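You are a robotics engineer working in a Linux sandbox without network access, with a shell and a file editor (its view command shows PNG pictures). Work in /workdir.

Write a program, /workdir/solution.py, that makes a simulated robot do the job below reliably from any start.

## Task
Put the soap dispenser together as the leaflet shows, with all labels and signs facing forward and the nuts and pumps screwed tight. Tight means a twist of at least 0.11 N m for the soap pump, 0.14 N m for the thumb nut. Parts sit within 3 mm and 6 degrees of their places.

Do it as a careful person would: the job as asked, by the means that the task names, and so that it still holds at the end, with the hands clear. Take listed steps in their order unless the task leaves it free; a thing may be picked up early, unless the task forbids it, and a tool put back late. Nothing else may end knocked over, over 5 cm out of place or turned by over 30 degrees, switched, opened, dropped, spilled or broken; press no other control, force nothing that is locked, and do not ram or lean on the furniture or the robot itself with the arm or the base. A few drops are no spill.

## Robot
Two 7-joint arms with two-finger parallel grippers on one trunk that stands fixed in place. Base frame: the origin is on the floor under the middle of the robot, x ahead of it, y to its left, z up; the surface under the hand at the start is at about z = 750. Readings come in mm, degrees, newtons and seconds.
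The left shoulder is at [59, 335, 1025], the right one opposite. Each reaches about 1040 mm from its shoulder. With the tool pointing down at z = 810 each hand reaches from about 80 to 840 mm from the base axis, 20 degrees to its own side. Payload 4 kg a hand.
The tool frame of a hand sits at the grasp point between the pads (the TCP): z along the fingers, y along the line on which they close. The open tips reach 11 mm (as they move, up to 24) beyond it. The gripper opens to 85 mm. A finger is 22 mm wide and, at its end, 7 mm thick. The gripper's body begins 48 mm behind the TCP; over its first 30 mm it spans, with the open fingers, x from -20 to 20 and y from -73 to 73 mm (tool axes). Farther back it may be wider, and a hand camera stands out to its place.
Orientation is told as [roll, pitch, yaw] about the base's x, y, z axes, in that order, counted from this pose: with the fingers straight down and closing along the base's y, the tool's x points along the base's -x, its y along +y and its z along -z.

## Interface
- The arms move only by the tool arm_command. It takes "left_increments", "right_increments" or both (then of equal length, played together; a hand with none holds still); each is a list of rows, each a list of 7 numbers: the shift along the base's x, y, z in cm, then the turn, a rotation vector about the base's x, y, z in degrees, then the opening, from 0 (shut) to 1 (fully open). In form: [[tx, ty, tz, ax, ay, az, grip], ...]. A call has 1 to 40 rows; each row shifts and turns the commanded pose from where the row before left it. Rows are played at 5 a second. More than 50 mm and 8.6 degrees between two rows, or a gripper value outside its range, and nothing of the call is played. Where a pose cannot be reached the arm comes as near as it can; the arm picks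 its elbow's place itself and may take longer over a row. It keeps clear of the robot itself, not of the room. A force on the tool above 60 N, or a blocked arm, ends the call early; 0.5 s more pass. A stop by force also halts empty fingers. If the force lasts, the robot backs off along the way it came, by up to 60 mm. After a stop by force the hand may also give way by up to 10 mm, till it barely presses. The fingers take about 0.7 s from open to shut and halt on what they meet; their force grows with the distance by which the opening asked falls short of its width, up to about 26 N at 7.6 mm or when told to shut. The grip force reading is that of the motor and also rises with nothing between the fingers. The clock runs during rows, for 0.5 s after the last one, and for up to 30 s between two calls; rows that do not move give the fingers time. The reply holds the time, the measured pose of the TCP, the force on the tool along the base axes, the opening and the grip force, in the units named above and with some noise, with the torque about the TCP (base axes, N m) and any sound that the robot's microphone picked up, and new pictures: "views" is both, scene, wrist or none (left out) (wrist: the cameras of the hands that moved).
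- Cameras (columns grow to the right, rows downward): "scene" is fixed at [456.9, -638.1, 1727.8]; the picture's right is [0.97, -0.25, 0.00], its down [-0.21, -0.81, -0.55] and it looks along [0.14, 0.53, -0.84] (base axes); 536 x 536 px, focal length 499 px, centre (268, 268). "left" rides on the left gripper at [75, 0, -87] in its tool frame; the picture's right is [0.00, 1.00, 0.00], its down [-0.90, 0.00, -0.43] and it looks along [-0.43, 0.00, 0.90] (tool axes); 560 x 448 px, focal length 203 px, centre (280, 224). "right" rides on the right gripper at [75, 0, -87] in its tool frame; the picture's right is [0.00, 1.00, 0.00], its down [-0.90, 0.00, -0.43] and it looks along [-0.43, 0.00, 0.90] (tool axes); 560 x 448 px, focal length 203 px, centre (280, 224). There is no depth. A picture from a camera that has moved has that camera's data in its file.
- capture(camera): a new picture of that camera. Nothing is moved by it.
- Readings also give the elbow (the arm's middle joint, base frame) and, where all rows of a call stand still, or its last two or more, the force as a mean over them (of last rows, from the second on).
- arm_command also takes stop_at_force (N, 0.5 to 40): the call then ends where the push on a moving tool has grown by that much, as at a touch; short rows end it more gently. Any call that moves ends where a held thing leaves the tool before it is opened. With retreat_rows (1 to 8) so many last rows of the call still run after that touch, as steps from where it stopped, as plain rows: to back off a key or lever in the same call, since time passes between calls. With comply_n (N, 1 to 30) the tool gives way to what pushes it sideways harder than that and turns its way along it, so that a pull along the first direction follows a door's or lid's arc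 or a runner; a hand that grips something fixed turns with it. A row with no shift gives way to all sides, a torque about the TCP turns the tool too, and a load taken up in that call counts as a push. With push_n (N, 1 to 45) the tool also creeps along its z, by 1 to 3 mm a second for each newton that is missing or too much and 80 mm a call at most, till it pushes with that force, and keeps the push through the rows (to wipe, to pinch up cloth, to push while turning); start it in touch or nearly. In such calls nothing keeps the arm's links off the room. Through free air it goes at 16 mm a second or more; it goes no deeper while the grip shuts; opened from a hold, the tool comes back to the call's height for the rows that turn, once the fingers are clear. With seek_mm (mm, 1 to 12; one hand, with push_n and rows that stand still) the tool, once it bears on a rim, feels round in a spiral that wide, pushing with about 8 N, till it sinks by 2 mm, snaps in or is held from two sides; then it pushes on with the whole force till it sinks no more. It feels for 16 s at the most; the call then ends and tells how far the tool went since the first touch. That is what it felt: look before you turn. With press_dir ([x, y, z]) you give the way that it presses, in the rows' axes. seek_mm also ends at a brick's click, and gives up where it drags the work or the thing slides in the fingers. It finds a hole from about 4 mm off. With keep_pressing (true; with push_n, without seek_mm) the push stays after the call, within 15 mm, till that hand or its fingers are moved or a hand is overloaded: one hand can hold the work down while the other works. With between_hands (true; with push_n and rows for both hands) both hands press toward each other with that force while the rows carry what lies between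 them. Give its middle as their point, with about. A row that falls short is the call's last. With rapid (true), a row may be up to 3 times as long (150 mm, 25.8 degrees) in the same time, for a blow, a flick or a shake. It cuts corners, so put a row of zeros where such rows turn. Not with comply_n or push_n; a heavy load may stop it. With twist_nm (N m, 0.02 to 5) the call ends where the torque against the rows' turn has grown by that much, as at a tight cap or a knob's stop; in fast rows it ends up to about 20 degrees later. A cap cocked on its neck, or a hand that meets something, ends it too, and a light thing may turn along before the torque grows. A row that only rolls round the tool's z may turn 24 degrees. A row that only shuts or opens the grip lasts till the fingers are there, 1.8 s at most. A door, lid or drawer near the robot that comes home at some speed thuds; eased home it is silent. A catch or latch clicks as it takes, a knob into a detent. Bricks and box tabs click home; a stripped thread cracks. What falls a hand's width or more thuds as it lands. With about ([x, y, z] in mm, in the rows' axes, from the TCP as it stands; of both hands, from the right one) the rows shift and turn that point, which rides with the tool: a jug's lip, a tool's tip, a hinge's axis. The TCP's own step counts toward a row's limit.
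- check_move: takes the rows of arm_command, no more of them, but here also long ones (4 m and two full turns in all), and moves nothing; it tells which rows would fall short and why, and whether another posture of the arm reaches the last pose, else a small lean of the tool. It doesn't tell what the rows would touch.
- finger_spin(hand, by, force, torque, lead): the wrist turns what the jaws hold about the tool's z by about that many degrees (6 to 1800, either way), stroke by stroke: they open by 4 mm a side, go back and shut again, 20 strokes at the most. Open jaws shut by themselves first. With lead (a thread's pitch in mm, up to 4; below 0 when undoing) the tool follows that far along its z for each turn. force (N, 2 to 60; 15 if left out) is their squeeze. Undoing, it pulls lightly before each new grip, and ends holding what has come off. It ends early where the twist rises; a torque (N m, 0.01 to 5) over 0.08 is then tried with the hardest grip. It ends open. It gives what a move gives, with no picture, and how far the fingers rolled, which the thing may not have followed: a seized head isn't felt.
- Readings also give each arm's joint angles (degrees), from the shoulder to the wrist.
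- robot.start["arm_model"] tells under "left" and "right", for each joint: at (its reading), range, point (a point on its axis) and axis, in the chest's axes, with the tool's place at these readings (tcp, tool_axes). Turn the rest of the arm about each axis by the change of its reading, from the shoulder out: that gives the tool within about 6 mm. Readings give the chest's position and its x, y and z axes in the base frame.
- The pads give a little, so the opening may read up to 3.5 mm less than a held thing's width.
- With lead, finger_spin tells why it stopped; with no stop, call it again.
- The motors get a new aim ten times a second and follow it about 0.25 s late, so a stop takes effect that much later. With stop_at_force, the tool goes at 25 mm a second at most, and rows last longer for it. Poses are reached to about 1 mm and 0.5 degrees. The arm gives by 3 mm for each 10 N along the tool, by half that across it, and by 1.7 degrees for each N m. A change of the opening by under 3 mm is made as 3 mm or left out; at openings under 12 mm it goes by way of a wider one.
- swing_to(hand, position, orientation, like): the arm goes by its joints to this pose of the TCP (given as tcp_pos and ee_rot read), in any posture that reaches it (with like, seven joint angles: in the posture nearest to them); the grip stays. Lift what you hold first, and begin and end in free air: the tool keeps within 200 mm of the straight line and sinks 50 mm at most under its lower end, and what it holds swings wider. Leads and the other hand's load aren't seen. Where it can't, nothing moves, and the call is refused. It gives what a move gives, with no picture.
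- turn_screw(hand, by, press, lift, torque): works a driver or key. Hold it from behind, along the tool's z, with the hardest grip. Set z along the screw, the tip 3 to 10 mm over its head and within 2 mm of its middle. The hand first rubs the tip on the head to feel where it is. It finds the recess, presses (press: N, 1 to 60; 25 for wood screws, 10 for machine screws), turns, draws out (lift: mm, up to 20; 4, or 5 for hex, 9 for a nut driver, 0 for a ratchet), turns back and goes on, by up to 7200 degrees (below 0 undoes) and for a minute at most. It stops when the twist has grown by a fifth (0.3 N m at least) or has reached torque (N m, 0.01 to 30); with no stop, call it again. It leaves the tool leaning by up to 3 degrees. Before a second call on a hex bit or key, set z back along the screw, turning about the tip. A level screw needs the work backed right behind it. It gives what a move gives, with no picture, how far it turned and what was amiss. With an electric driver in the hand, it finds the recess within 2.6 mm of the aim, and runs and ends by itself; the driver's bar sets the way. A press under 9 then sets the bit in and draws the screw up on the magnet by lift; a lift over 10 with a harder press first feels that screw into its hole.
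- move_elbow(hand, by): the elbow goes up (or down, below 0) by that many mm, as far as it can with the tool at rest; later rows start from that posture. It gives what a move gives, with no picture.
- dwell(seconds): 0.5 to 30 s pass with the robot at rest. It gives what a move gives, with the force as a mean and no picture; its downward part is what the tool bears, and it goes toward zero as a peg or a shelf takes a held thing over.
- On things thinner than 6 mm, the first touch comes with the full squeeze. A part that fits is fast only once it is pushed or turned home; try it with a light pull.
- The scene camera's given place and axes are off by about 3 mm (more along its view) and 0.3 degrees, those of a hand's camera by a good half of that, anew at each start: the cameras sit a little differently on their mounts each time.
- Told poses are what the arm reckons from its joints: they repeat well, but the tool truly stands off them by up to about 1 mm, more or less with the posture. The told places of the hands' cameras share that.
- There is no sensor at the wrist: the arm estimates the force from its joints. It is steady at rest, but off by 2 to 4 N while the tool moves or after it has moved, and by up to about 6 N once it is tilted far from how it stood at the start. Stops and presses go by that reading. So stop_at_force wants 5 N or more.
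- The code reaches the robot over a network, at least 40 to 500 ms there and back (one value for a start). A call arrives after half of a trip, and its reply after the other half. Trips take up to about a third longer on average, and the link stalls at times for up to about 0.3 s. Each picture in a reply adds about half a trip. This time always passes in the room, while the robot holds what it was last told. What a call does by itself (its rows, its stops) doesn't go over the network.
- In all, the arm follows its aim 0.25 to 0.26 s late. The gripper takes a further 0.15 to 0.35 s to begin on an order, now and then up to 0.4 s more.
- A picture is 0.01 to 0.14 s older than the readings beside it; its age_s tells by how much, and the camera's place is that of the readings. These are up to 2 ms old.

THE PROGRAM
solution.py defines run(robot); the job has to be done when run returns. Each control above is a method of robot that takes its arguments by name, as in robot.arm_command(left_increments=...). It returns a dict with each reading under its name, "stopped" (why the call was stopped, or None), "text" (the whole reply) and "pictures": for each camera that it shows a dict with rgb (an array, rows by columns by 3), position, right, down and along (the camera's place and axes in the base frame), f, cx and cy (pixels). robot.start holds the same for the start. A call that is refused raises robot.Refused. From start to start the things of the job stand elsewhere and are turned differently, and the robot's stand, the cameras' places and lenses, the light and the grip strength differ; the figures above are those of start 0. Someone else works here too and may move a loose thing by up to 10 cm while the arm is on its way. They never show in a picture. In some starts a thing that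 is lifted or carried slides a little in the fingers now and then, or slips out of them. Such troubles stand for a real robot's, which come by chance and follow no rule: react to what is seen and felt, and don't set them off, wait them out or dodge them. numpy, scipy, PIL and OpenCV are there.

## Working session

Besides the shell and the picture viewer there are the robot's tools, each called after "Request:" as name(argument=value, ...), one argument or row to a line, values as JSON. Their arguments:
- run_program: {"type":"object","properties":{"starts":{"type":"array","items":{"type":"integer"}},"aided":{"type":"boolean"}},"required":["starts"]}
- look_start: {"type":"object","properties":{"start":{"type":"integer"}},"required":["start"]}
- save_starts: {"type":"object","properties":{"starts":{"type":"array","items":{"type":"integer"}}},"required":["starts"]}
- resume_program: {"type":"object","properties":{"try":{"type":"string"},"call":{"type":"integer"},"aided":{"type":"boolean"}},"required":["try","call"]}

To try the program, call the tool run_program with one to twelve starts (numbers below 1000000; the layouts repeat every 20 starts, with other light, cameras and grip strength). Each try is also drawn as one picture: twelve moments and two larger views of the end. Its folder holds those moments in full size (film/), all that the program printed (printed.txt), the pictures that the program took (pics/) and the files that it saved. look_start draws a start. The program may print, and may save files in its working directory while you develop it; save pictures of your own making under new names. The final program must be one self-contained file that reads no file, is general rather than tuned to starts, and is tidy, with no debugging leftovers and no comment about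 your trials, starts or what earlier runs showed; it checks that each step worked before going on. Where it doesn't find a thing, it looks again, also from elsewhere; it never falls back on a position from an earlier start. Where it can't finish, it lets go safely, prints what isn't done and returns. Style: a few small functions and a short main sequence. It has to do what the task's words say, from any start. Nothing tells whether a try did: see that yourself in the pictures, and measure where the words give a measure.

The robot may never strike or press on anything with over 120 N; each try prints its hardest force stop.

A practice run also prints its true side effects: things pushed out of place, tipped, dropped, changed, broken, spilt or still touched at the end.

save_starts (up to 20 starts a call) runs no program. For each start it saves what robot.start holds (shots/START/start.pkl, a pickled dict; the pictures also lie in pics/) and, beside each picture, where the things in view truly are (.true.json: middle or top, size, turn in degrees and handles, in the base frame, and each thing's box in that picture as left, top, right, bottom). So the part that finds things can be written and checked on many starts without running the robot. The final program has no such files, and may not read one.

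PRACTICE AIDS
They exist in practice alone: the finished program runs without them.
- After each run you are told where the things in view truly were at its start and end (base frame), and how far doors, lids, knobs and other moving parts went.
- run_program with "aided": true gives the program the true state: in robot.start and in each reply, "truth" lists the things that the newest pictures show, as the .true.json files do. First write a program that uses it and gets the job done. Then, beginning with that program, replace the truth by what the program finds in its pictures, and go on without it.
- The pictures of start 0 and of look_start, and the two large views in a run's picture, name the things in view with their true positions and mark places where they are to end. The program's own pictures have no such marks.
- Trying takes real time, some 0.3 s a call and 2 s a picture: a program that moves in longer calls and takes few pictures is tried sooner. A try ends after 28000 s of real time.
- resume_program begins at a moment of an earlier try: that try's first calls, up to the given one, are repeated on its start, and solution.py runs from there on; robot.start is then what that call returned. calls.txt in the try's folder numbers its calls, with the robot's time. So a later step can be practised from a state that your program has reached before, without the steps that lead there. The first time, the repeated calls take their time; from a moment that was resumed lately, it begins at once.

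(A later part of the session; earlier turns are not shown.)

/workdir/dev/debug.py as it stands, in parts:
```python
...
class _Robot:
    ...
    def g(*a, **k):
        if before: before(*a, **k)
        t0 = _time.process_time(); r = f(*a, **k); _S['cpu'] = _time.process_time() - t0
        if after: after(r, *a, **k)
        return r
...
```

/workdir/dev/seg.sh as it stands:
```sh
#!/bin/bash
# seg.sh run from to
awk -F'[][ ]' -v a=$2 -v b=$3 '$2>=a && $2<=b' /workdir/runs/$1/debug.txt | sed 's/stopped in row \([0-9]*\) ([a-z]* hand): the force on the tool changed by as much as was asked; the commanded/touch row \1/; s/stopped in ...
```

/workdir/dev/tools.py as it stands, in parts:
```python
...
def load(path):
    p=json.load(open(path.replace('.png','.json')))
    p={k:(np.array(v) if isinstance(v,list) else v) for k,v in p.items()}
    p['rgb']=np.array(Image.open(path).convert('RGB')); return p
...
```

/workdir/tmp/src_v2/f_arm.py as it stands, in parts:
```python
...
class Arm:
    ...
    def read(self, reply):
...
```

```bash
cd /workdir && cat > tmp/c5.py <<'EOF'
import pickle,re,sys,numpy as np
np.set_printoptions(precision=1,suppress=True,linewidth=200)
for run in sys.argv[1:]:
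    c={n:(side,r) for n,name,side,r in pickle.load(open(f'/workdir/runs/{run}/looks.pkl','rb'))['calls']}
    for m in list(re.finditer(r'\[(\d+) \d+s\]  clinch',open(f'/workdir/runs/{run}/debug.txt').read()))[:4]:
        n=int(m[1]); side=c[n+1][0]; g=lambda k,f:np.array(c[n+k][1][side+'_'+f])
        p=g(3,'tcp_pos')
        print(run,n,side,p,'press',g(4,'tcp_pos')-p,g(4,'ft_force'),'turn',g(5,'tcp_pos')-p,g(5,'ft_force'),g(5,'ft_torque')[2],'rise',g(6,'tcp_pos')-p,'grip',g(3,'grip_force'),g(5,'grip_force'))
EOF
python3 tmp/c5.py 034_start{0,2,4,5,11,16}; dev/seg.sh 034_start11 190 338 220
```

```text
034_start0 295 left [633.5  35.  915.4] press [ 0.6  0.3 -0.8] [-8.6  4.  21.1] turn [-3.4 -5.9 -0.8] [-9.3 -1.5 20.2] 0.17 rise [ 0.  -0.2 42.4] grip 21.1 16.3
034_start0 331 left [633.2  34.5 915.8] press [ 0.2  0.1 -1.1] [-7.1  4.6 21.3] turn [-3.1 -5.7 -1.1] [-11.   -1.3  22.6] 0.24 rise [-0.1  0.2 41.9] grip 20.1 15.8
034_start0 367 left [633.3  34.7 916. ] press [ 0.2  0.1 -1.4] [-7.3  3.8 22.1] turn [-3.3 -6.3 -1.6] [-12.2   0.1  22.8] 0.22 rise [ 0.  -0.1 41.8] grip 20.8 16.6
034_start0 525 right [ 469.8 -154.6  916.1] press [ 0.5  0.  -1.7] [-3.5 -1.3 20.7] turn [ 1.  -2.8 -1.6] [-5.6 -5.5 20.9] 0.01 rise [ 0.3 -0.4 46.8] grip 19.8 15.9
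034_start2 355 left [448.7 108.6 916. ] press [ 0.1  0.1 -1.8] [-8.2  3.3 23.8] turn [-1.9 -2.9 -1.7] [-10.3  -1.2  22.2] 0.22 rise [-0.2  0.5 45.4] grip 31.7 29.9
034_start2 494 right [ 394.5 -135.   916.4] press [ 0.2 -0.1 -1.8] [-5.5 -3.  23.3] turn [ 0.8 -3.1 -2. ] [-4.7 -8.3 24.9] 0.06 rise [ 0.   0.8 46.9] grip 28.0 30.1
034_start4 315 left [492.9 164.7 916. ] press [ 0.3 -0.4 -1.7] [-6.1  1.  22.9] turn [-2.8 -4.3 -1.6] [-11.3  -4.3  24.2] -0.06 rise [-0.1  0.1 44.8] grip 24.5 23.9
034_start4 452 right [397.4 -65.7 916.9] press [ 0.1  0.2 -2.4] [-5.6 -4.  23. ] turn [ 1.5 -3.2 -2.2] [-3.6 -9.4 23.7] 0.2 rise [-0.1  0.5 46.1] grip 24.5 24.3
034_start5 308 left [445.9  88.6 915.9] press [ 0.5 -0.4 -1.5] [-6.1  2.5 23.5] turn [-1.  -2.4 -1.2] [-7.4  2.6 21.4] 0.21 rise [-0.6 -0.5 47.5] grip 22.7 17.8
034_start5 498 right [ 484.3 -158.6  916.2] press [ 0.1  0.2 -1.9] [-5.  -3.5 22.6] turn [ 1.3 -2.6 -2. ] [-4.5 -8.3 22.1] -0.09 rise [-0.1  0.6 46. ] grip 22.0 18.1
034_start11 448 right [432.5  -3.7 915.8] press [ 0.   0.6 -1.5] [-2.5 -4.7 22.1] turn [ 2.2 -2.8 -1.5] [-0.9 -8.1 21.8] 0.12 rise [-0.5  0.9 46.5] grip 26.1 22.2
034_start11 583 left [ 247.1 -171.2  916.2] press [ 0.3 -0.3 -1.9] [-1.9  6.7 21.8] turn [-4.9 -2.5 -1.8] [-8.6  4.3 22.9] 0.22 rise [ 0.1  0.2 44. ] grip 23.6 21.8
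034_start16 318 left [516.    5.7 915.5] press [ 0.3  0.6 -2.2] [-2.6  4.1 21.9] turn [-1.9 -4.3 -2.1] [-5.5 -2.3 21.5] 0.17 rise [ 0.2  0.3 44. ] grip 31.7 28.7
034_start16 356 left [516.    6.1 916.1] press [ 0.4  0.2 -2.7] [-5.6  4.  23.1] turn [-2.2 -5.  -2.7] [-5.8 -1.6 23. ] 0.23 rise [ 0.1  0.2 43.7] grip 28.0 29.6
034_start16 392 left [515.6   6.1 915.5] press [ 0.3 -0.1 -2.1] [-6.9  4.  22.7] turn [-2.2 -5.1 -2.1] [-7.4 -1.6 20.9] 0.18 rise [ 0.1  0.6 44.7] grip 28.9 28.7
034_start16 517 right [ 569.6 -240.5  915.8] press [ 0.1  0.2 -0.7] [-6.  -1.8 22.4] turn [ 1.7 -4.5 -0.7] [-3.3 -7.9 20.5] 0.15 rise [ 0.4  0.1 45.3] grip 28.6 29.0
[192 530s]  look r 468.7,-61.8,975.6 lean -0,-0 yaw -33 roll 82/107
[192 530s]   find lock plate 2 v True q 0.79/0.79 n1 519.6,-94.3,769.4 y90.1 t0.0 ERR [-0.4  0.7 -0.6] y-180 T0 0.1s
[192 530s] IN_PLACE lock plate False [-128.7  126.1  -98.6] [  -0.    -0.  -131.9] 
[192 530s] IN_PLACE lock plate False [-128.7  126.1  -98.6] [  -0.    -0.  -131.9] 
[192 530s] PLAN lock plate right grip [  0.   -0.   21.1   0.    0.  180. ] to stand 0.0,16.0,118.0 y180.0 t0.0 rolls 53 -10 0.0s
[195 535s]  look r 519.7,-94.0,969.8 lean -0,0 yaw -90 roll 39/56
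[195 535s]   find lock plate 1 v True q 0.84/0.84 n1 519.9,-94.2,769.1 y90.1 t0.0 ERR [-0.1  0.8 -0.9] y-180 T0 0.1s
[198 546s]  look r 519.9,-94.4,812.7 lean 0,0 yaw -90 roll 32/54
[198 546s]   find lock plate 2 v True q 0.78/0.78 n1 519.6,-93.7,769.8 y90.1 t0.0 ERR [-0.4  1.3 -0.2] y-180 T0 0.1s
[201 552s]  picked lock plate r 519.9,-93.3,826.9 lean 0,0 yaw -90 roll 32/55 gap 43.9
[204 557s]  look r 402.9,-157.8,971.2 lean 0,-0 yaw -138 roll -1/7 HOLD change [ 0.3 -0.2  4.8] [0.2 0.1 0.1] held ERR [0.1 1.6 0.6] y-180 T0
[204 557s]   find stand 1 v True q 0.64/0.64 n1 328.6,-75.0,750.0 y-137.8 t0.0 ERR [-1.4  1.   0.5] y0 T0 0.1s
[208 564s]  look r 275.4,-16.7,935.5 lean 0,-0 yaw -138 roll -34/-23 held ERR [-0.4  0.7 -0.1] y-180 T0
[208 564s]   find stand 2 v True q 0.65/0.65 n1 328.5,-74.9,750.0 y-137.9 t0.0 ERR [-1.5  1.1  0.5] y0 T0 0.1s
[208 564s]  insert goal 338.9,-87.2,894.6 aim err [0.2 0.2 0.2] [ 0.   0.1 -0. ]
[210 575s]    > r touch row 8  [340.4, -88.3, 919.3] F [-0.2, -0.6, -1.1] [0.05, -0.1, -0.03] gap 43.9
[210 575s]  inserted False [ 1.5 -1.1 24.7] [0.2 0.1 0.1]
[213 579s]  look r 401.7,-158.5,976.5 lean -0,-0 yaw -138 roll -1/6 HOLD change [-0.5 -0.  -0.2] [ 0.1 -1.9 -0.4] held ERR [-0.3  1.5  0.1] y-179 T4
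[213 579s]   find stand 1 v True q 0.64/0.64 n1 328.9,-75.0,750.0 y-137.9 t0.0 ERR [-1.1  1.   0.5] y0 T0 0.1s
[217 586s]  look r 275.9,-16.5,935.5 lean 1,-2 yaw -138 roll -35/-24 HOLD change [-0.3  0.1  0.1] [-0.1 -2.4  0.4] held ERR [-0.6  1.1 -0. ] y180 T2
[217 586s]   find stand 2 v True q 0.64/0.64 n1 328.9,-74.7,750.0 y-137.9 t0.0 ERR [-1.1  1.3  0.5] y0 T0 0.1s
[217 586s]  insert goal 338.4,-87.7,894.5 aim err [0.1 0.1 0.4] [ 0.2 -0.   0.1]
[219 597s]    > r touch row 5  [336.8, -88.8, 923.4] F [-0.8, 0.6, 1.5] [-0.19, 0.0, 0.18] gap 43.9
[220 614s]    > r  the right tool went since the first touch: [4.4, 3.3, 0.6] [341.4, -85.0, 923.9] F [-1.5, -2.2, 8.7] [-0.15, -0.03, -0.1] gap 43.9
[220 614s]  inserted False [ 3.   2.7 29.4] [ 0.4 -0.2 -0.9]
[223 618s]  look r 402.1,-158.1,976.0 lean 3,-3 yaw -138 roll 2/8 held ERR [ 0.2  1.  -0.5] y180 T1
[223 618s]   find stand 1 v True q 0.65/0.65 n1 329.1,-75.0,750.0 y-137.8 t0.0 ERR [-0.9  1.   0.5] y0 T0 0.1s
[226 624s]  look r 274.9,-17.2,934.4 lean 3,-3 yaw -138 roll -35/-25 held ERR [ 0.1  1.  -0.1] y-180 T1
[226 624s]   find stand 2 v True q 0.64/0.64 n1 329.0,-75.0,750.0 y-138.0 t0.0 ERR [-1.   1.   0.5] y0 T0 0.1s
[226 624s]  insert goal 338.5,-88.0,894.5 aim err [ 0.1  0.3 -0.6] [ 0.2 -0.   0. ]
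[228 635s]    > r touch row 6  [339.6, -89.6, 923.4] F [0.1, -0.2, 1.3] [0.03, -0.05, 0.07] gap 43.9
[229 652s]    > r  the right tool went since the first touch: [0.8, -5.2, 0.9] [340.9, -94.3, 923.8] F [-0.5, 2.2, 7.6] [0.07, 0.25, 0.0] gap 43.9
[229 652s]  inserted False [ 2.4 -6.3 29.3] [ 0.3 -0.1  0.2]
[229 652s] TROUBLE it does not go in @ put<advance<persist<assemble<run<run<<module>
[232 664s]    > r touch row 40 [520.4, -94.5, 795.7] F [-0.4, 0.2, 1.0] [-0.19, -0.12, -0.01] gap 43.9
[232 664s]  let go r 520.4,-94.5,795.7 lean 5,-0 yaw -90 roll 34/60 -130.2,141.5,19.2 y-132.1 t0.2
[237 675s]  look r 538.7,-150.1,974.4 lean 0,-0 yaw 107 roll -97/-100
[239 683s]  look r 469.3,-60.2,974.1 lean -0,-0 yaw -33 roll 83/106
[239 683s]   find lock plate 2 v True q 0.79/0.79 n1 520.0,-94.1,769.5 y90.1 t0.0 ERR [ 0.   0.9 -0.5] y-180 T0 0.1s
[239 683s] IN_PLACE lock plate False [-129.1  126.2  -98.5] [  -0.    -0.  -131.9] 
[239 683s] IN_PLACE lock plate False [-129.1  126.2  -98.5] [  -0.    -0.  -131.9] 
[239 683s] PLAN lock plate right grip [  0.   -0.   21.1   0.    0.  180. ] to stand 0.0,16.0,118.0 y180.0 t0.0 rolls 54 -10 0.0s
[242 688s]  look r 519.0,-93.5,968.9 lean -0,0 yaw -90 roll 40/57
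[242 688s]   find lock plate 1 v True q 0.85/0.85 n1 520.1,-93.9,769.2 y90.2 t0.0 ERR [ 0.1  1.1 -0.8] y-180 T0 0.1s
[245 698s]  look r 519.8,-94.2,811.2 lean -0,0 yaw -90 roll 33/54
[245 698s]   find lock plate 2 v True q 0.82/0.82 n1 520.2,-94.0,769.5 y90.2 t0.0 ERR [ 0.2  1.  -0.5] y-180 T0 0.1s
[248 704s]  picked lock plate r 520.2,-94.3,825.6 lean -0,-0 yaw -90 roll 33/54 gap 43.9
[251 709s]  look r 403.0,-157.4,971.1 lean -0,-0 yaw -138 roll -0/7 HOLD change [ 0.7 -0.1  3.9] [ 0.1 -0.2  0.2] held ERR [-0.4  1.2  0.1] y180 T0
[251 709s]   find stand 1 v True q 0.67/0.67 n1 328.6,-74.9,750.0 y-137.9 t0.0 ERR [-1.4  1.1  0.5] y0 T0 0.1s
[254 716s]  look r 274.7,-17.4,933.5 lean -0,-0 yaw -138 roll -33/-23 held ERR [ 0.4  1.1 -0.5] y-180 T0
[254 716s]   find stand 2 v True q 0.66/0.66 n1 328.6,-75.0,750.0 y-137.9 t0.0 ERR [-1.4  1.   0.5] y0 T0 0.1s
[254 716s]  insert goal 338.7,-87.4,893.0 aim err [-0.1 -0.3 -0. ] [-0.1 -0.   0.1]
[256 726s]    > r touch row 6  [339.3, -89.1, 921.9] F [-0.2, 0.5, 0.5] [-0.11, -0.04, 0.0] gap 43.9
[256 726s]  inserted False [ 0.6 -1.7 28.9] [-0.2 -0.   0.3]
[259 730s]  look r 402.0,-158.4,974.5 lean -0,-0 yaw -138 roll 0/6 held ERR [ 0.7  1.1 -0.5] y180 T0
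[259 730s]   find stand 1 v True q 0.66/0.66 n1 329.0,-75.0,750.0 y-137.8 t0.0 ERR [-1.   1.   0.5] y0 T0 0.1s
[262 736s]  look r 275.5,-16.5,933.7 lean 0,-0 yaw -138 roll -33/-23 held ERR [ 0.1  1.2 -0.3] y180 T0
[262 736s]   find stand 2 v True q 0.66/0.66 n1 328.9,-74.9,750.0 y-137.9 t0.0 ERR [-1.1  1.1  0.5] y0 T0 0.2s
[262 736s]  insert goal 339.0,-87.4,893.0 aim err [0.2 0.5 0.1] [ 0.3  0.1 -0.2]
[264 747s]    > r touch row 6  [340.6, -88.6, 921.8] F [0.0, 0.0, 1.3] [0.08, 0.01, 0.08] gap 43.9
[265 764s]    > r  the right tool went since the first touch: [4.8, -2.4, 0.6] [345.5, -91.0, 922.4] F [0.1, 1.2, 6.8] [0.12, 0.18, -0.03] gap 43.9
[265 764s]  inserted False [ 6.5 -3.6 29.4] [ 0.4 -0.5 -2.7]
[268 768s]  look r 403.2,-158.7,974.9 lean -0,0 yaw -138 roll 1/7 held ERR [-0.2  0.9 -1.1] y-180 T0
[268 768s]   find stand 1 v True q 0.56/0.56 n1 328.8,-74.9,750.0 y-137.7 t0.0 ERR [-1.2  1.1  0.5] y0 T0 0.1s
[271 774s]  look r 275.7,-17.2,933.6 lean 0,-0 yaw -137 roll -32/-22 held ERR [ 0.3  0.5 -0.4] y-179 T0
[271 774s]   find stand 2 v True q 0.60/0.60 n1 328.7,-74.8,750.0 y-137.9 t0.0 ERR [-1.3  1.2  0.5] y0 T0 0.2s
[271 774s]  insert goal 338.7,-87.3,893.0 aim err [ 0.6 -0.1  0. ] [0.1 0.  0.2]
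[272 780s]    > r stopped in row 26 (right hand): the held thing left the tool; the commanded pose is now the measured heard: thud [319.6, -63.0, 933.2] F [-0.8, 1.2, -0.2] [-0.34, -0.17, 0.05] gap 32.9
[272 780s] TROUBLE it slipped out of the fingers @ read<play<follow<lower<insert<put<advance
[272 780s]  let go r 319.6,-63.0,933.2 lean -0,-0 yaw -138 roll -22/-13 None
[275 784s] SURVEY
[279 794s]  look l 450.0,119.6,1060.4 lean -0,0 yaw 90 roll -58/-55
[281 798s]  look l 540.1,260.3,1060.7 lean 0,0 yaw 180 roll 6/14
[283 803s]  look l 449.9,330.0,1060.1 lean -0,-0 yaw -90 roll 84/97
[287 811s]  look r 450.2,-120.0,1060.2 lean 0,-0 yaw -90 roll 57/55
[289 816s]  look r 540.4,-260.2,1060.3 lean 0,0 yaw 180 roll -6/-14
[291 820s]  look r 450.6,-329.9,1060.2 lean -0,-0 yaw 90 roll -85/-97
[291 820s]   find stand 6 v True q 0.62/0.62 n1 329.2,-75.4,750.0 y-138.2 t0.0 ERR [-0.8  0.6  0.5] y-0 T0 0.5s
[291 820s]   find stand 6 v True q 0.62/0.62 n1 329.2,-75.5,750.0 y-138.2 t0.0 ERR [-0.8  0.5  0.5] y-0 T0 0.5s
[291 820s]   find refill board 6 v True q 0.69/0.69 n1 404.5,220.8,750.0 y-90.1 t0.0  0.2s
[291 820s]   find pump board 6 v True q 0.79/0.79 n1 430.6,-382.8,750.0 y-102.5 t0.0 ERR [-0.4  0.2 -0. ] y0 T0 0.1s
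[291 820s]   find leaflet 6 v True q 0.66/0.66 n1 721.1,-154.8,750.0 y-77.3 t0.0 ERR [0.1 0.2 0. ] y-0 T0 0.1s
[291 820s]   find lock plate 6 v True q 0.28/0.68 n9 253.4,10.0,756.5 y12.4 t6.4 ERR [ 0.  -0.2 -1.5] y-180 T174 3.8s
[291 820s]   find left thumb nut 6 v True q 0.69/0.69 n1 423.2,-315.8,757.4 y0.5 t0.0 ERR [ 0.2  0.2 -0.6] y93 T0 0.2s
[291 820s]   find right thumb nut 6 v True q 0.81/0.81 n1 275.6,-297.8,749.1 y0.4 t0.0 ERR [-0.4  0.2 -0.9] y115 T0 0.1s
[291 820s]   find shampoo pump 6 v True q 0.54/0.54 n9 454.4,-459.7,867.1 y-101.9 t0.0 ERR [ 0.1  0.8 -0.9] y1 T0 3.4s
[291 820s]   find conditioner pump 6 v True q 0.51/0.51 n9 469.7,-391.4,867.6 y-102.1 t0.0 ERR [ 0.4  0.2 -0.4] y1 T0 3.6s
[291 820s]   find body wash pump 6 v True q 0.48/0.48 n9 484.8,-323.0,867.0 y-102.8 t0.0 ERR [ 0.5  0.6 -1. ] y0 T0 3.7s
[291 820s]   find shampoo sign 6 v True q 0.49/0.49 n9 329.5,220.8,758.0 y-90.1 t0.0 ERR [-0.5  0.8 -0. ] y-0 T0 1.6s
[291 820s]   find conditioner sign 6 v True q 0.52/0.52 n9 331.8,148.1,757.2 y-96.1 t0.0 ERR [ 1.8  0.1 -0.8] y-6 T0 1.6s
[291 820s]   find body wash sign 6 v True q 0.53/0.53 n9 329.6,292.8,758.0 y-90.1 t0.0 ERR [-0.4  0.8 -0. ] y-0 T0 1.5s
[291 820s] IN_PLACE lock plate False [  -0.5 -130.2 -111.3] [  8.6   0.8 150.5] 
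[291 820s]   orient left thumb nut False 69/0 69/0 63/-7 64/-4 52/-3 41/0 63/0 64/0 62/0 73/0 68/0 54/0 57/0 55/-1 64/-4 423.4,-322.5,763.8 y-179.3 t90.0 ERR [ 0.3  0.5 -1.2] y-86 T0
[291 820s] IN_PLACE left thumb nut False [ 219.4  231.  -112.2] [ 85.8 -32.1 -32.1] 
[291 820s]   orient right thumb nut False 81/0 82/0 73/2 61/-0 63/1 68/0 74/0 70/0 79/0 63/0 66/-1 63/-3 68/-4 59/-4 66/-2 275.6,-297.8,749.1 y0.1 t0.0 ERR [-0.4  0.2 -0.9] y115 T0
[291 820s] IN_PLACE right thumb nut False [  63.1  114.1 -126.9] [ -0.    0.  138.3] 
[291 820s]   orient shampoo pump True 54/0 47/0 44/0 44/0 43/0 42/0 44/0 44/0 43/0 46/0 44/0 43/0 43/0 43/0 40/0 41/0 43/0 46/0 454.4,-459.7,867.0 y-101.8 t0.0 ERR [ 0.1  0.8 -1. ] y1 T0
[291 820s] IN_PLACE shampoo pump False [232.7 354.  -15. ] [-0.  -0.  36.4] 
[291 820s]   orient conditioner pump True 51/0 45/0 42/0 40/0 42/0 41/0 41/0 41/0 41/0 40/0 42/0 41/0 41/0 42/0 39/0 42/0 44/0 46/0 469.7,-391.4,867.4 y-102.1 t0.0 ERR [ 0.3  0.2 -0.6] y1 T0
[291 820s] IN_PLACE conditioner pump False [105.8 313.2 -14.6] [-0.   0.  36.1] 
[291 820s]   orient body wash pump True 48/0 40/0 34/0 33/0 36/0 36/0 34/0 34/0 34/0 33/0 34/0 33/0 33/0 35/0 36/0 35/0 35/0 36/0 484.8,-323.0,866.9 y-102.9 t0.0 ERR [ 0.5  0.6 -1.1] y0 T0
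[291 820s] IN_PLACE body wash pump False [-21.1 272.3 -15.1] [-0.   0.  35.4] 
[291 820s]   orient shampoo sign True 49/0 49/-3 329.5,220.8,758.0 y-90.1 t0.0 ERR [-0.5  0.8 -0. ] y-0 T0
[291 820s] IN_PLACE shampoo sign False [-127.7 -185.7   -4. ] [-0.   0.  48.1] 
[291 820s]   orient conditioner sign True 52/0 52/-3 331.6,148.1,756.5 y-96.9 t0.0 ERR [ 1.6  0.1 -1.5] y-7 T0
[291 820s] IN_PLACE conditioner sign False [-150.8 -130.1   -5.5] [-0.   0.  41.4] 
[291 820s]   orient body wash sign False 53/0 53/-3 329.6,292.8,758.0 y-90.1 t0.0 ERR [-0.4  0.8 -0. ] y-0 T0
[291 820s] IN_PLACE body wash sign False [-315.7 -239.3   -4. ] [-0.   0.  48.2] 
[293 853s]  look r 304.4,-22.0,975.6 lean 0,-0 yaw 148 roll -84/-92
[295 861s]  look r 193.2,0.5,976.1 lean 0,-0 yaw 8 roll 106/111
[295 861s]   find stand 2 v True q 0.65/0.65 n1 329.2,-74.6,750.0 y-138.0 t0.0 ERR [-0.8  1.4  0.5] y-0 T0 0.1s
[295 861s]   find lock plate 2 v True q 0.68/0.68 n1 253.5,10.5,756.3 y12.6 t6.2 ERR [ 0.1  0.4 -1.7] y-179 T174 0.1s
[295 861s] IN_PLACE lock plate False [  -0.6 -129.9 -111.7] [  8.1  -2.1 150.4] 
[295 861s] IN_PLACE lock plate False [  -0.6 -129.9 -111.7] [  8.1  -2.1 150.4] 
[295 861s] PLAN lock plate left grip [-0.   0.  21.1  0.  -0.  -0. ] to stand 0.0,16.0,118.0 y180.0 t0.0 rolls -73 -74 0.0s
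[300 876s]  look l 250.3,10.2,970.1 lean 1,-6 yaw 12 roll -90/-92
[300 876s]   find lock plate 1 v True q 0.78/0.78 n1 253.8,9.5,756.6 y12.3 t6.3 ERR [ 0.4 -0.5 -1.5] y-180 T174 0.1s
[303 886s]  look l 251.5,9.4,813.5 lean -0,-6 yaw 12 roll -72/-78
[303 886s]   find lock plate 2 v True q 0.75/0.75 n1 254.1,9.6,757.1 y12.3 t6.3 ERR [ 0.7 -0.3 -0.9] y-180 T174 0.1s
[306 893s]  picked lock plate l 251.4,10.2,812.2 lean -0,-6 yaw 12 roll -72/-79 gap 43.9
[309 897s]  look l 275.9,-15.9,971.2 lean -0,-0 yaw 42 roll -70/-73 held ERR [ 0.9  0.9 -0.4] y180 T180
[309 897s]   find stand 1 v True q 0.71/0.71 n1 329.0,-75.1,750.0 y-138.0 t0.0 ERR [-1.   0.9  0.5] y-0 T0 0.1s
[312 903s]  look l 402.4,-159.2,929.4 lean -0,0 yaw 42 roll -72/-78 held ERR [ 0.3  0.6 -0.2] y-180 T180
[312 903s]   find stand 2 v True q 0.67/0.67 n1 329.6,-75.7,750.0 y-138.3 t0.0 ERR [-0.4  0.3  0.5] y-0 T0 0.1s
[312 903s]  insert goal 339.3,-88.5,888.6 aim err [ 0.2 -0.4  0.1] [-0.   0.1  0.2]
[314 914s]    > l touch row 7 p [337.5, -87.2, 916.9] F [0.3, -1.1, 0.4] [-0.11, -0.12, 0.05] gap 43.9
[314 914s]  inserted False [-1.8  1.3 28.3] [-0.2  0.1 -0. ]
[317 918s]  look l 276.1,-17.0,971.6 lean 0,0 yaw 41 roll -69/-73 HOLD change [-0.1 -0.1  6.5] [0.1 0.4 0.3] held ERR [ 0.2  0.9 -0.4] y-180 T180
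[317 918s]   find stand 1 v True q 0.76/0.76 n1 329.0,-75.3,750.0 y-138.2 t0.0 ERR [-1.   0.7  0.5] y-0 T0 0.1s
[321 925s]  look l 402.2,-159.0,935.9 lean 0,-0 yaw 42 roll -72/-78 held ERR [ 0.5  0.  -1.1] y180 T179
[321 925s]   find stand 2 v True q 0.69/0.69 n1 329.2,-75.7,750.0 y-138.2 t0.0 ERR [-0.8  0.3  0.5] y-0 T0 0.1s
[321 925s]  insert goal 338.7,-88.6,895.0 aim err [ 0.1 -0.1  0.1] [ 0.  -0.2  0.1]
[323 939s]    > l touch row 19  [338.0, -87.1, 893.5] F [0.6, -0.2, 1.0] [-0.09, -0.24, -0.04] gap 43.9
[323 939s]  inserted True [-0.7  1.5 -1.5] [-0.4  0.3  0. ]
[323 939s]  let go l 338.0,-87.1,893.5 lean -0,0 yaw 42 roll -67/-74 -0.2,14.4,116.5 y-180.0 t0.5
[330 952s]  look r 371.1,-137.2,974.2 lean 0,0 yaw 123 roll -76/-98
[332 960s]  look r 281.0,-67.6,974.2 lean 0,-0 yaw -17 roll 114/104
[332 960s]   find stand 2 v True q 0.60/0.60 n1 328.4,-75.0,750.0 y-137.8 t0.0 ERR [-1.6  1.   0.5] y0 T0 0.2s
[332 960s]   find lock plate 2 v True q 0.76/0.76 n1 337.7,-86.4,867.5 y42.0 t0.0 ERR [-1.3  0.6 -0.5] y-180 T180 0.1s
[332 960s] IN_PLACE lock plate True [ 0.8 -1.3 -0.5] [ -0.    0.  179.8] 
[332 960s] IN_PLACE lock plate True [ 0.8 -1.3 -0.5] [ -0.    0.  179.8] 
[332 960s] ===== done lock plate True
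[332 960s] ===== left thumb nut
[334 969s]  look r 427.8,-373.9,973.9 lean 0,0 yaw 93 roll -62/-89
[338 981s]  look r 382.7,-270.4,975.2 lean -0,-0 yaw -47 roll 111/113
[338 981s]   find pump board 2 v True q 0.81/0.81 n1 430.7,-382.6,750.0 y-102.5 t0.0 ERR [-0.3  0.4 -0. ] y1 T0 0.1s
[338 981s]   find left thumb nut 2 v True q 0.67/0.67 n1 423.6,-321.7,762.8 y-175.8 t79.5 ERR [ 0.1  1.1 -0.9] y-83 T0 0.1s
[338 981s]   orient left thumb nut True 68/0 83/0 74/-8 61/0 60/-2 43/-2 47/0 45/0 53/-1 68/0 60/-1 57/0 58/0 58/0 37/0 423.2,-315.2,758.2 y0.6 t0.0 ERR [0.2 0.8 0.2] y94 T0
[338 981s] IN_PLACE left thumb nut False [ 216.2  225.6 -117.8] [ -0.    0.  138.4] 
[338 981s] IN_PLACE left thumb nut False [ 216.2  225.6 -117.8] [ -0.    0.  138.4] 
[338 981s] PLAN left thumb nut right grip [ -4.4   5.2  28.8 -23.  -19.3 -50. ] to stand -125.0,16.0,132.5 y-45.0 t0.0 rolls 17 -66 2.1s
```

```bash
cd /workdir && dev/seg.sh 034_start2 920 960 200; echo; dev/seg.sh 034_start4 695 725 200; echo;  dev/seg.sh 034_start11 850 935 200 | grep -v "orient\|IN_PL" | head -60
```

```text
[920 2385s]  look l 398.9,306.4,974.9 lean -0,-0 yaw -108 roll 72/86
[922 2392s]  look l 329.2,216.4,975.0 lean -0,-0 yaw 32 roll -125/-115
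[922 2392s]   find refill board 2 v True q 0.77/0.77 n1 455.2,321.0,750.0 y-89.9 t0.0 ERR [0.2 1.  0. ] y0 T0 0.1s
[922 2392s]   find body wash sign 2 v True q 0.80/0.80 n1 380.4,248.8,758.0 y-89.9 t0.0 ERR [ 0.4 -0.2 -0. ] y0 T0 0.1s
[922 2392s]   orient body wash sign False 80/1 81/0 380.4,248.8,758.0 y-89.9 t0.0 ERR [ 0.4 -0.2 -0. ] y0 T0
[924 2398s]  look l 427.0,212.1,974.7 lean 0,0 yaw 142 roll -23/-11
[924 2398s]   find refill board 3 v True q 0.78/0.78 n1 455.3,321.1,750.0 y-89.9 t0.0 ERR [0.3 1.1 0. ] y0 T0 0.2s
[924 2398s]   find body wash sign 3 v True q 0.81/0.81 n1 380.5,248.9,758.0 y-89.9 t0.0 ERR [ 0.5 -0.1 -0. ] y0 T0 0.2s
[924 2398s]   orient body wash sign False 81/1 81/-1 380.5,248.9,758.0 y-89.9 t0.0 ERR [ 0.5 -0.1 -0. ] y0 T0
[927 2408s]  look l 382.6,189.0,843.1 lean -0,-0 yaw 92 roll -66/-50
[927 2408s]   find refill board 4 v True q 0.78/0.78 n1 455.2,321.0,750.0 y-89.9 t0.0 ERR [0.2 1.  0. ] y0 T0 0.2s
[927 2408s]   find body wash sign 4 v True q 0.84/0.84 n1 380.4,248.8,758.0 y-89.9 t0.0 ERR [ 0.4 -0.2 -0. ] y0 T0 0.2s
[927 2408s]   orient body wash sign False 84/1 84/-1 380.4,248.8,758.0 y-89.9 t0.0 ERR [ 0.4 -0.2 -0. ] y0 T0
[931 2420s]  look l 438.7,261.3,841.2 lean -0,0 yaw -168 roll 9/35
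[931 2420s]   find refill board 5 v True q 0.77/0.77 n1 455.2,320.8,750.0 y-89.9 t0.0 ERR [0.2 0.8 0. ] y0 T0 0.2s
[931 2420s]   find body wash sign 5 v True q 0.85/0.85 n1 380.5,248.7,758.0 y-89.9 t0.0 ERR [ 0.5 -0.3 -0. ] y0 T0 0.2s
[931 2420s]   orient body wash sign True 85/1 85/-6 380.5,248.7,758.0 y-89.9 t0.0 ERR [ 0.5 -0.3 -0. ] y0 T0
[931 2420s] IN_PLACE body wash sign False [-314.8  -48.5   -4. ] [-0.  -0.  13.2] 
[931 2420s] IN_PLACE body wash sign False [-314.8  -48.5   -4. ] [-0.  -0.  13.2] 
[931 2420s] PLAN body wash sign right grip [-0.  -6.8 33.3 24.  -0.  90. ] to stand 70.0,-35.0,12.0 y0.0 t0.0 rolls 85 41 0.2s
[937 2435s]  look r 373.4,249.7,971.1 lean 0,-24 yaw -0 roll 92/98
[937 2435s]   find body wash sign 1 v True q 0.83/0.83 n1 376.1,253.2,758.4 y-86.7 t11.3 ERR [-1.6  2.6  0.1] y3 T0 0.1s
[937 2435s] TROUBLE the body wash sign has been moved @ home_in<approach<pick<advance<persist<assemble
[941 2445s]  look l 396.4,309.2,974.2 lean -0,0 yaw -108 roll 70/85
[943 2453s]  look l 326.4,219.7,973.6 lean 0,-0 yaw 32 roll -125/-115
[943 2453s]   find refill board 2 v True q 0.78/0.78 n1 454.9,321.0,750.0 y-89.9 t0.0 ERR [-0.1  1.   0. ] y0 T0 0.1s
[943 2453s]   find body wash sign 2 v True q 0.79/0.79 n1 380.1,248.8,758.0 y-89.9 t0.0 ERR [ 0.1 -0.2  0. ] y0 T0 0.1s
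[943 2453s]   orient body wash sign False 79/0 79/0 380.1,248.8,758.0 y-89.9 t0.0 ERR [ 0.1 -0.2  0. ] y0 T0
[945 2458s]  look l 425.0,215.4,974.2 lean -0,0 yaw 142 roll -26/-12
[945 2458s]   find refill board 3 v True q 0.79/0.79 n1 454.9,321.0,750.0 y-89.9 t0.0 ERR [-0.1  1.   0. ] y0 T0 0.2s
[945 2458s]   find body wash sign 3 v True q 0.82/0.82 n1 380.2,248.9,758.0 y-89.9 t0.0 ERR [ 0.2 -0.1 -0. ] y0 T0 0.1s
[945 2458s]   orient body wash sign False 82/0 82/-0 380.2,248.9,758.0 y-89.9 t0.0 ERR [ 0.2 -0.1 -0. ] y0 T0
[948 2468s]  look l 380.6,191.9,842.6 lean -0,-0 yaw 93 roll -68/-50
[948 2468s]   find refill board 4 v True q 0.79/0.79 n1 455.0,320.9,750.0 y-89.8 t0.0 ERR [-0.   0.9  0. ] y0 T0 0.2s
[948 2468s]   find body wash sign 4 v True q 0.83/0.83 n1 380.3,248.7,758.0 y-89.9 t0.0 ERR [ 0.3 -0.3  0. ] y0 T0 0.2s
[948 2468s]   orient body wash sign False 83/-0 83/-0 380.3,248.7,758.0 y-89.9 t0.0 ERR [ 0.3 -0.3  0. ] y0 T0
[952 2480s]  look l 436.9,264.8,841.7 lean 0,0 yaw -168 roll 7/35
[952 2480s]   find refill board 5 v True q 0.79/0.79 n1 455.0,320.7,750.0 y-89.9 t0.0 ERR [0.  0.7 0. ] y0 T0 0.2s
[952 2480s]   find body wash sign 5 v True q 0.83/0.83 n1 380.3,248.6,758.0 y-89.9 t0.0 ERR [ 0.3 -0.4 -0. ] y0 T0 0.2s
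[952 2480s]   orient body wash sign True 83/0 83/-6 380.3,248.6,758.0 y-89.9 t0.0 ERR [ 0.3 -0.4 -0. ] y0 T0
[952 2480s] IN_PLACE body wash sign False [-314.8  -48.6   -4. ] [-0.  -0.  13.2] 
[952 2480s] IN_PLACE body wash sign False [-314.8  -48.6   -4. ] [-0.  -0.  13.2] 
[952 2480s] PLAN body wash sign right grip [-0.  -6.8 33.3 24.  -0.  90. ] to stand 70.0,-35.0,12.0 y0.0 t0.0 rolls 85 41 0.1s
[958 2494s]  look r 373.3,248.0,972.7 lean 0,-24 yaw -0 roll 91/98
[958 2494s]   find body wash sign 1 v True q 0.83/0.83 n1 376.1,253.4,758.7 y-86.4 t11.5 ERR [-1.8  2.6  0.4] y4 T0 0.1s
[958 2494s] TROUBLE the body wash sign has been moved @ home_in<approach<pick<advance<persist<assemble

[696 1828s]  look l 488.4,358.5,974.8 lean -0,0 yaw 167 roll -20/-9
[696 1828s]   find refill board 3 v True q 0.78/0.78 n1 504.9,371.0,750.0 y-90.0 t0.0 ERR [-0.1  1.  -0. ] y-0 T0 0.2s
[696 1828s]   find shampoo sign 3 v True q 0.53/0.53 n9 429.9,371.1,758.0 y-90.0 t0.0 ERR [-0.1  1.1 -0. ] y0 T0 1.4s
[696 1828s]   orient shampoo sign False 53/0 53/-2 429.9,371.1,758.0 y-90.0 t0.0 ERR [-0.1  1.1 -0. ] y0 T0
[699 1840s]  look l 457.0,317.6,843.3 lean -0,0 yaw 117 roll -58/-49
[699 1840s]   find refill board 4 v True q 0.76/0.76 n1 504.9,371.0,750.0 y-90.0 t0.0 ERR [-0.1  1.  -0. ] y-0 T0 0.3s
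[699 1840s]   find shampoo sign 4 v True q 0.57/0.57 n1 429.9,371.0,758.0 y-90.0 t0.0 ERR [-0.1  1.  -0. ] y0 T0 0.2s
[699 1840s]   orient shampoo sign False 57/0 57/-2 429.9,371.0,758.0 y-90.0 t0.0 ERR [-0.1  1.  -0. ] y0 T0
[703 1853s]  look l 477.4,407.6,841.8 lean -0,0 yaw -143 roll 16/38
[703 1853s]   find refill board 5 v True q 0.77/0.77 n1 504.9,371.0,750.0 y-90.0 t0.0 ERR [-0.1  1.  -0. ] y-0 T0 0.3s
[703 1853s]   find shampoo sign 5 v True q 0.60/0.60 n1 430.0,371.0,757.9 y-90.0 t0.0 ERR [-0.   1.  -0.1] y0 T0 0.2s
[703 1853s]   orient shampoo sign True 60/0 60/-6 430.0,371.0,757.9 y-90.0 t0.0 ERR [-0.   1.  -0.1] y0 T0
[703 1853s] IN_PLACE shampoo sign False [-219.8  -87.4   -4.1] [-0.  -0.  22.8] 
[703 1853s] IN_PLACE shampoo sign False [-219.8  -87.4   -4.1] [-0.  -0.  22.8] 
[703 1853s] PLAN shampoo sign left grip [-0.  -0.  34.8  0.  -0.  90. ] to refill board 0.0,-75.0,8.0 y180.0 t0.0 rolls -169 11 0.3s
[707 1863s]  look l 430.9,370.4,969.6 lean -0,-0 yaw -0 roll 158/-177
[707 1863s]   find shampoo sign 1 v True q 0.68/0.68 n1 426.4,366.5,756.2 y-91.6 t10.5 ERR [-1.4 -2.3 -2.1] y-2 T0 0.1s
[707 1863s] TROUBLE the shampoo sign has been moved @ home_in<approach<pick<advance<persist<assemble
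[709 1868s]  look l 422.2,427.6,975.7 lean -0,-0 yaw -84 roll 72/90
[711 1875s]  look l 394.8,318.4,975.8 lean -0,0 yaw 57 roll -121/-112
[711 1875s]   find refill board 2 v True q 0.77/0.77 n1 505.0,371.0,750.0 y-90.0 t0.0 ERR [ 0.  1. -0.] y0 T0 0.1s
[711 1875s]   find shampoo sign 2 v True q 0.57/0.57 n1 430.0,370.9,758.0 y-89.9 t0.0 ERR [-0.   0.9 -0. ] y0 T0 0.1s
[711 1875s]   orient shampoo sign False 57/0 57/0 430.0,370.9,758.0 y-89.9 t0.0 ERR [-0.   0.9 -0. ] y0 T0
[713 1881s]  look l 487.3,354.0,975.5 lean -0,-0 yaw 166 roll -23/-9
[713 1881s]   find refill board 3 v True q 0.75/0.75 n1 505.2,371.0,750.0 y-89.9 t0.0 ERR [ 0.2  1.  -0. ] y0 T0 0.2s
[713 1881s]   find shampoo sign 3 v True q 0.53/0.53 n9 430.1,370.9,758.0 y-89.9 t0.0 ERR [ 0.1  0.9 -0. ] y0 T0 1.3s
[713 1881s]   orient shampoo sign False 53/0 53/-2 430.1,370.9,758.0 y-89.9 t0.0 ERR [ 0.1  0.9 -0. ] y0 T0
[716 1892s]  look l 455.0,314.0,840.7 lean -0,-0 yaw 116 roll -65/-49
[716 1892s]   find refill board 4 v True q 0.75/0.75 n1 505.1,371.0,750.0 y-90.0 t0.0 ERR [ 0.1  1.  -0. ] y0 T0 0.2s
[716 1892s]   find shampoo sign 4 v True q 0.57/0.57 n1 430.0,371.0,758.0 y-89.9 t0.0 ERR [-0.  1. -0.] y0 T0 0.2s
[716 1892s]   orient shampoo sign False 57/0 57/-2 430.0,371.0,758.0 y-89.9 t0.0 ERR [-0.  1. -0.] y0 T0
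[720 1905s]  look l 476.8,402.9,841.2 lean -0,0 yaw -144 roll 9/38
[720 1905s]   find refill board 5 v True q 0.73/0.73 n1 504.9,371.1,750.0 y-90.0 t0.0 ERR [-0.1  1.1 -0. ] y0 T0 0.3s
[720 1905s]   find shampoo sign 5 v True q 0.60/0.60 n1 430.0,371.0,758.0 y-89.9 t0.0 ERR [-0.  1. -0.] y0 T0 0.2s
[720 1905s]   orient shampoo sign True 60/0 60/-6 430.0,371.0,758.0 y-89.9 t0.0 ERR [-0.  1. -0.] y0 T0
[720 1905s] IN_PLACE shampoo sign False [-219.8  -87.4   -4. ] [-0.  -0.  22.8] 
[720 1905s] IN_PLACE shampoo sign False [-219.8  -87.4   -4. ] [-0.  -0.  22.8] 
[720 1905s] PLAN shampoo sign left grip [-0.  -0.  34.8  0.  -0.  90. ] to refill board 0.0,-75.0,8.0 y180.0 t0.0 rolls -169 11 0.3s
[724 1915s]  look l 429.5,369.9,970.4 lean -0,-0 yaw -0 roll 149/-177
[724 1915s]   find shampoo sign 1 v True q 0.81/0.81 n1 426.1,366.6,757.0 y-91.6 t10.3 ERR [-1.7 -2.2 -1.2] y-2 T0 0.1s
[724 1915s] TROUBLE the shampoo sign has been moved @ home_in<approach<pick<advance<persist<assemble

[852 2260s]  look l 315.9,162.5,841.4 lean -0,-0 yaw 77 roll -79/-53
[852 2260s]   find refill board 4 v True q 0.69/0.69 n1 405.1,220.8,750.0 y-89.9 t0.0 ERR [ 0.1  0.8 -0. ] y0 T0 0.3s
[852 2260s]   find shampoo sign 4 v True q 0.60/0.60 n1 330.2,220.6,758.0 y90.1 t0.0 ERR [ 0.2  0.6 -0. ] y-180 T0 0.2s
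[856 2273s]  look l 388.5,218.1,843.3 lean -0,0 yaw 177 roll -4/30
[856 2273s]   find refill board 5 v True q 0.69/0.69 n1 405.0,220.6,750.0 y-89.9 t0.0 ERR [0.  0.6 0. ] y0 T0 0.2s
[856 2273s]   find shampoo sign 5 v True q 0.65/0.65 n1 330.1,220.4,758.0 y90.1 t0.0 ERR [0.1 0.4 0. ] y-180 T0 0.2s
[856 2273s] PLAN shampoo sign right grip [-0.  -6.8 33.3 24.  -0.  90. ] to stand -70.0,-35.0,12.0 y0.0 t0.0 rolls 76 39 0.2s
[862 2288s]  look r 322.8,221.2,970.7 lean -0,-24 yaw -0 roll 83/91
[862 2288s]   find shampoo sign 1 v True q 0.77/0.77 n1 324.9,216.3,758.0 y-93.1 t11.7 ERR [-2.8 -2.  -0.3] y-3 T0 0.1s
[862 2288s] TROUBLE the shampoo sign has been moved @ home_in<approach<pick<advance<persist<assemble
[866 2298s]  look l 360.0,267.9,975.3 lean -0,0 yaw -124 roll 63/78
[868 2306s]  look l 270.8,200.9,975.6 lean 0,0 yaw 16 roll -130/-122
[868 2306s]   find refill board 2 v True q 0.69/0.69 n1 404.7,221.0,750.0 y-89.9 t0.0 ERR [-0.3  1.   0. ] y0 T0 0.1s
[868 2306s]   find shampoo sign 2 v True q 0.56/0.56 n1 329.7,220.8,758.0 y-89.9 t0.0 ERR [-0.3  0.8 -0. ] y0 T0 0.1s
[870 2311s]  look l 364.2,169.9,976.2 lean 0,0 yaw 127 roll -34/-17
[870 2311s]   find refill board 3 v True q 0.65/0.65 n1 404.8,220.1,750.0 y-89.9 t0.0 ERR [-0.2  0.1  0. ] y0 T0 0.2s
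[870 2311s]   find shampoo sign 3 v True q 0.59/0.59 n1 329.8,220.0,758.0 y90.1 t0.0 ERR [-0.2 -0.  -0. ] y-180 T0 0.2s
[873 2321s]  look l 312.4,159.0,841.1 lean -0,-0 yaw 76 roll -86/-54
[873 2321s]   find refill board 4 v True q 0.67/0.67 n1 404.8,220.4,750.0 y-89.9 t0.0 ERR [-0.2  0.4  0. ] y0 T0 0.2s
[873 2321s]   find shampoo sign 4 v True q 0.61/0.61 n1 329.9,220.2,758.0 y90.1 t0.0 ERR [-0.1  0.2 -0. ] y-180 T0 0.2s
[877 2333s]  look l 387.4,214.2,840.4 lean 0,0 yaw 176 roll -10/30
[877 2333s]   find refill board 5 v True q 0.66/0.66 n1 405.0,220.4,750.0 y-90.0 t0.0 ERR [0.  0.4 0. ] y0 T0 0.2s
[877 2333s]   find shampoo sign 5 v True q 0.65/0.65 n1 330.0,220.3,757.9 y90.0 t0.0 ERR [ 0.   0.3 -0.1] y-180 T0 0.2s
[877 2333s] PLAN shampoo sign right grip [-0.  -6.8 33.3 24.  -0.  90. ] to stand -70.0,-35.0,12.0 y0.0 t0.0 rolls 76 39 0.2s
[883 2348s]  look r 322.6,220.9,970.2 lean 0,-24 yaw -0 roll 82/91
[883 2348s]   find shampoo sign 1 v True q 0.73/0.73 n1 324.9,216.2,758.0 y-93.7 t12.3 ERR [-2.9 -1.9 -0.3] y-4 T0 0.1s
[883 2348s] TROUBLE the shampoo sign has been moved @ home_in<approach<pick<advance<persist<assemble
[887 2359s]  look l 359.8,268.2,975.2 lean 0,0 yaw -124 roll 63/78
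[889 2366s]  look l 269.8,201.1,975.3 lean 0,0 yaw 16 roll -130/-122
[889 2366s]   find refill board 2 v True q 0.72/0.72 n1 404.9,220.8,750.0 y-89.9 t0.0 ERR [-0.1  0.8  0. ] y0 T0 0.1s
[889 2366s]   find shampoo sign 2 v True q 0.55/0.55 n9 329.9,220.6,758.0 y-89.9 t0.0 ERR [-0.1  0.6 -0. ] y0 T0 0.9s
[891 2372s]  look l 362.0,170.2,975.5 lean -0,-0 yaw 126 roll -33/-16
[891 2372s]   find refill board 3 v True q 0.70/0.70 n1 405.0,220.4,750.0 y-89.9 t0.0 ERR [-0.   0.4  0. ] y0 T0 0.2s
[891 2372s]   find shampoo sign 3 v True q 0.59/0.59 n1 330.0,220.2,758.0 y90.1 t0.0 ERR [-0.   0.2 -0. ] y-180 T0 0.1s
[894 2382s]  look l 313.1,159.9,841.4 lean -0,0 yaw 76 roll -84/-55
[894 2382s]   find refill board 4 v True q 0.70/0.70 n1 405.0,220.5,750.0 y-89.9 t0.0 ERR [-0.   0.5  0. ] y0 T0 0.2s
[894 2382s]   find shampoo sign 4 v True q 0.61/0.61 n1 330.0,220.3,758.0 y90.1 t0.0 ERR [ 0.   0.3 -0. ] y-180 T0 0.2s
[898 2395s]  look l 386.9,214.1,840.3 lean 0,0 yaw 176 roll -10/30
[898 2395s]   find refill board 5 v True q 0.71/0.71 n1 405.0,220.5,750.0 y-90.0 t0.0 ERR [-0.   0.5  0. ] y0 T0 0.2s
[898 2395s]   find shampoo sign 5 v True q 0.68/0.68 n1 330.1,220.4,758.0 y90.0 t0.0 ERR [ 0.1  0.4 -0. ] y-180 T0 0.2s
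[902 2407s]  look l 325.7,278.0,842.7 lean -0,0 yaw -89 roll 68/119
[902 2407s]   find refill board 6 v True q 0.72/0.72 n1 404.9,220.5,750.0 y-89.9 t0.0 ERR [-0.1  0.5  0. ] y0 T0 0.3s
[902 2407s]   find shampoo sign 6 v True q 0.70/0.70 n1 330.0,220.4,758.0 y-89.9 t0.0 ERR [-0.   0.4 -0. ] y0 T0 0.2s
[902 2407s] PLAN shampoo sign right grip [-0.  -6.8 33.3 24.  -0.  90. ] to stand -70.0,-35.0,12.0 y0.0 t0.0 rolls 76 39 0.2s
[908 2423s]  look r 322.5,219.2,971.3 lean -0,-24 yaw 0 roll 83/91
[908 2423s]   find shampoo sign 1 v True q 0.58/0.58 n1 329.0,220.8,757.9 y-89.8 t0.0 ERR [-1.   0.8 -0.1] y0 T0 0.1s
[911 2432s]  look r 322.0,220.4,820.9 lean -0,-24 yaw 0 roll 71/79
[911 2432s]   find shampoo sign 2 v True q 0.68/0.68 n1 329.2,221.0,757.5 y-90.0 t0.0 ERR [-0.8  1.  -0.5] y0 T0 0.1s
[914 2439s]  picked shampoo sign r 322.1,221.0,803.7 lean -0,-24 yaw 0 roll 69/78 gap 52.1
[917 2444s]  look r 352.7,2.4,982.4 lean -18,-16 yaw -48 roll 52/54 held ERR [-0.7  0.2 -0.6] y0 T0
[917 2444s]   find stand 1 v True q 0.64/0.64 n1 328.9,-75.4,750.0 y-137.9 t0.0 ERR [-1.1  1.6  0.5] y0 T0 0.1s
[920 2454s]  look r 352.7,2.6,813.3 lean -18,-16 yaw -48 roll 37/41 held ERR [-0.7  0.4 -0.7] y0 T0
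[920 2454s]   find stand 2 v True q 0.63/0.63 n1 329.0,-75.4,750.0 y-137.9 t0.0 ERR [-1.   1.6  0.5] y0 T0 0.2s
[920 2454s]  insert goal 352.9,2.7,794.0 aim err [-0.1  0.  -0.4] [ 0.  -0.1 -0. ]
[921 2458s]    > r touch row 13 [353.1, 2.9, 793.7] F [-0.3, -0.6, -1.5] [-0.01, -0.06, 0.01] gap 52.1
[921 2458s]  inserted True [ 0.2  0.2 -0.3] [ 0.1  0.1 -0.1]
[921 2458s]  let go r 353.1,2.9,793.7 lean -18,-16 yaw -48 roll 36/40 -70.3,-35.0,11.7 y-0.1 t0.1
[926 2469s]  look r 396.8,-48.1,974.0 lean -0,0 yaw 131 roll -85/-97
[928 2477s]  look r 299.0,7.9,973.8 lean 0,0 yaw -9 roll 101/109
[928 2477s]   find stand 2 v True q 0.68/0.68 n1 329.2,-75.5,750.0 y-137.7 t0.0 ERR [-0.8  1.5  0.5] y0 T0 0.2s
```

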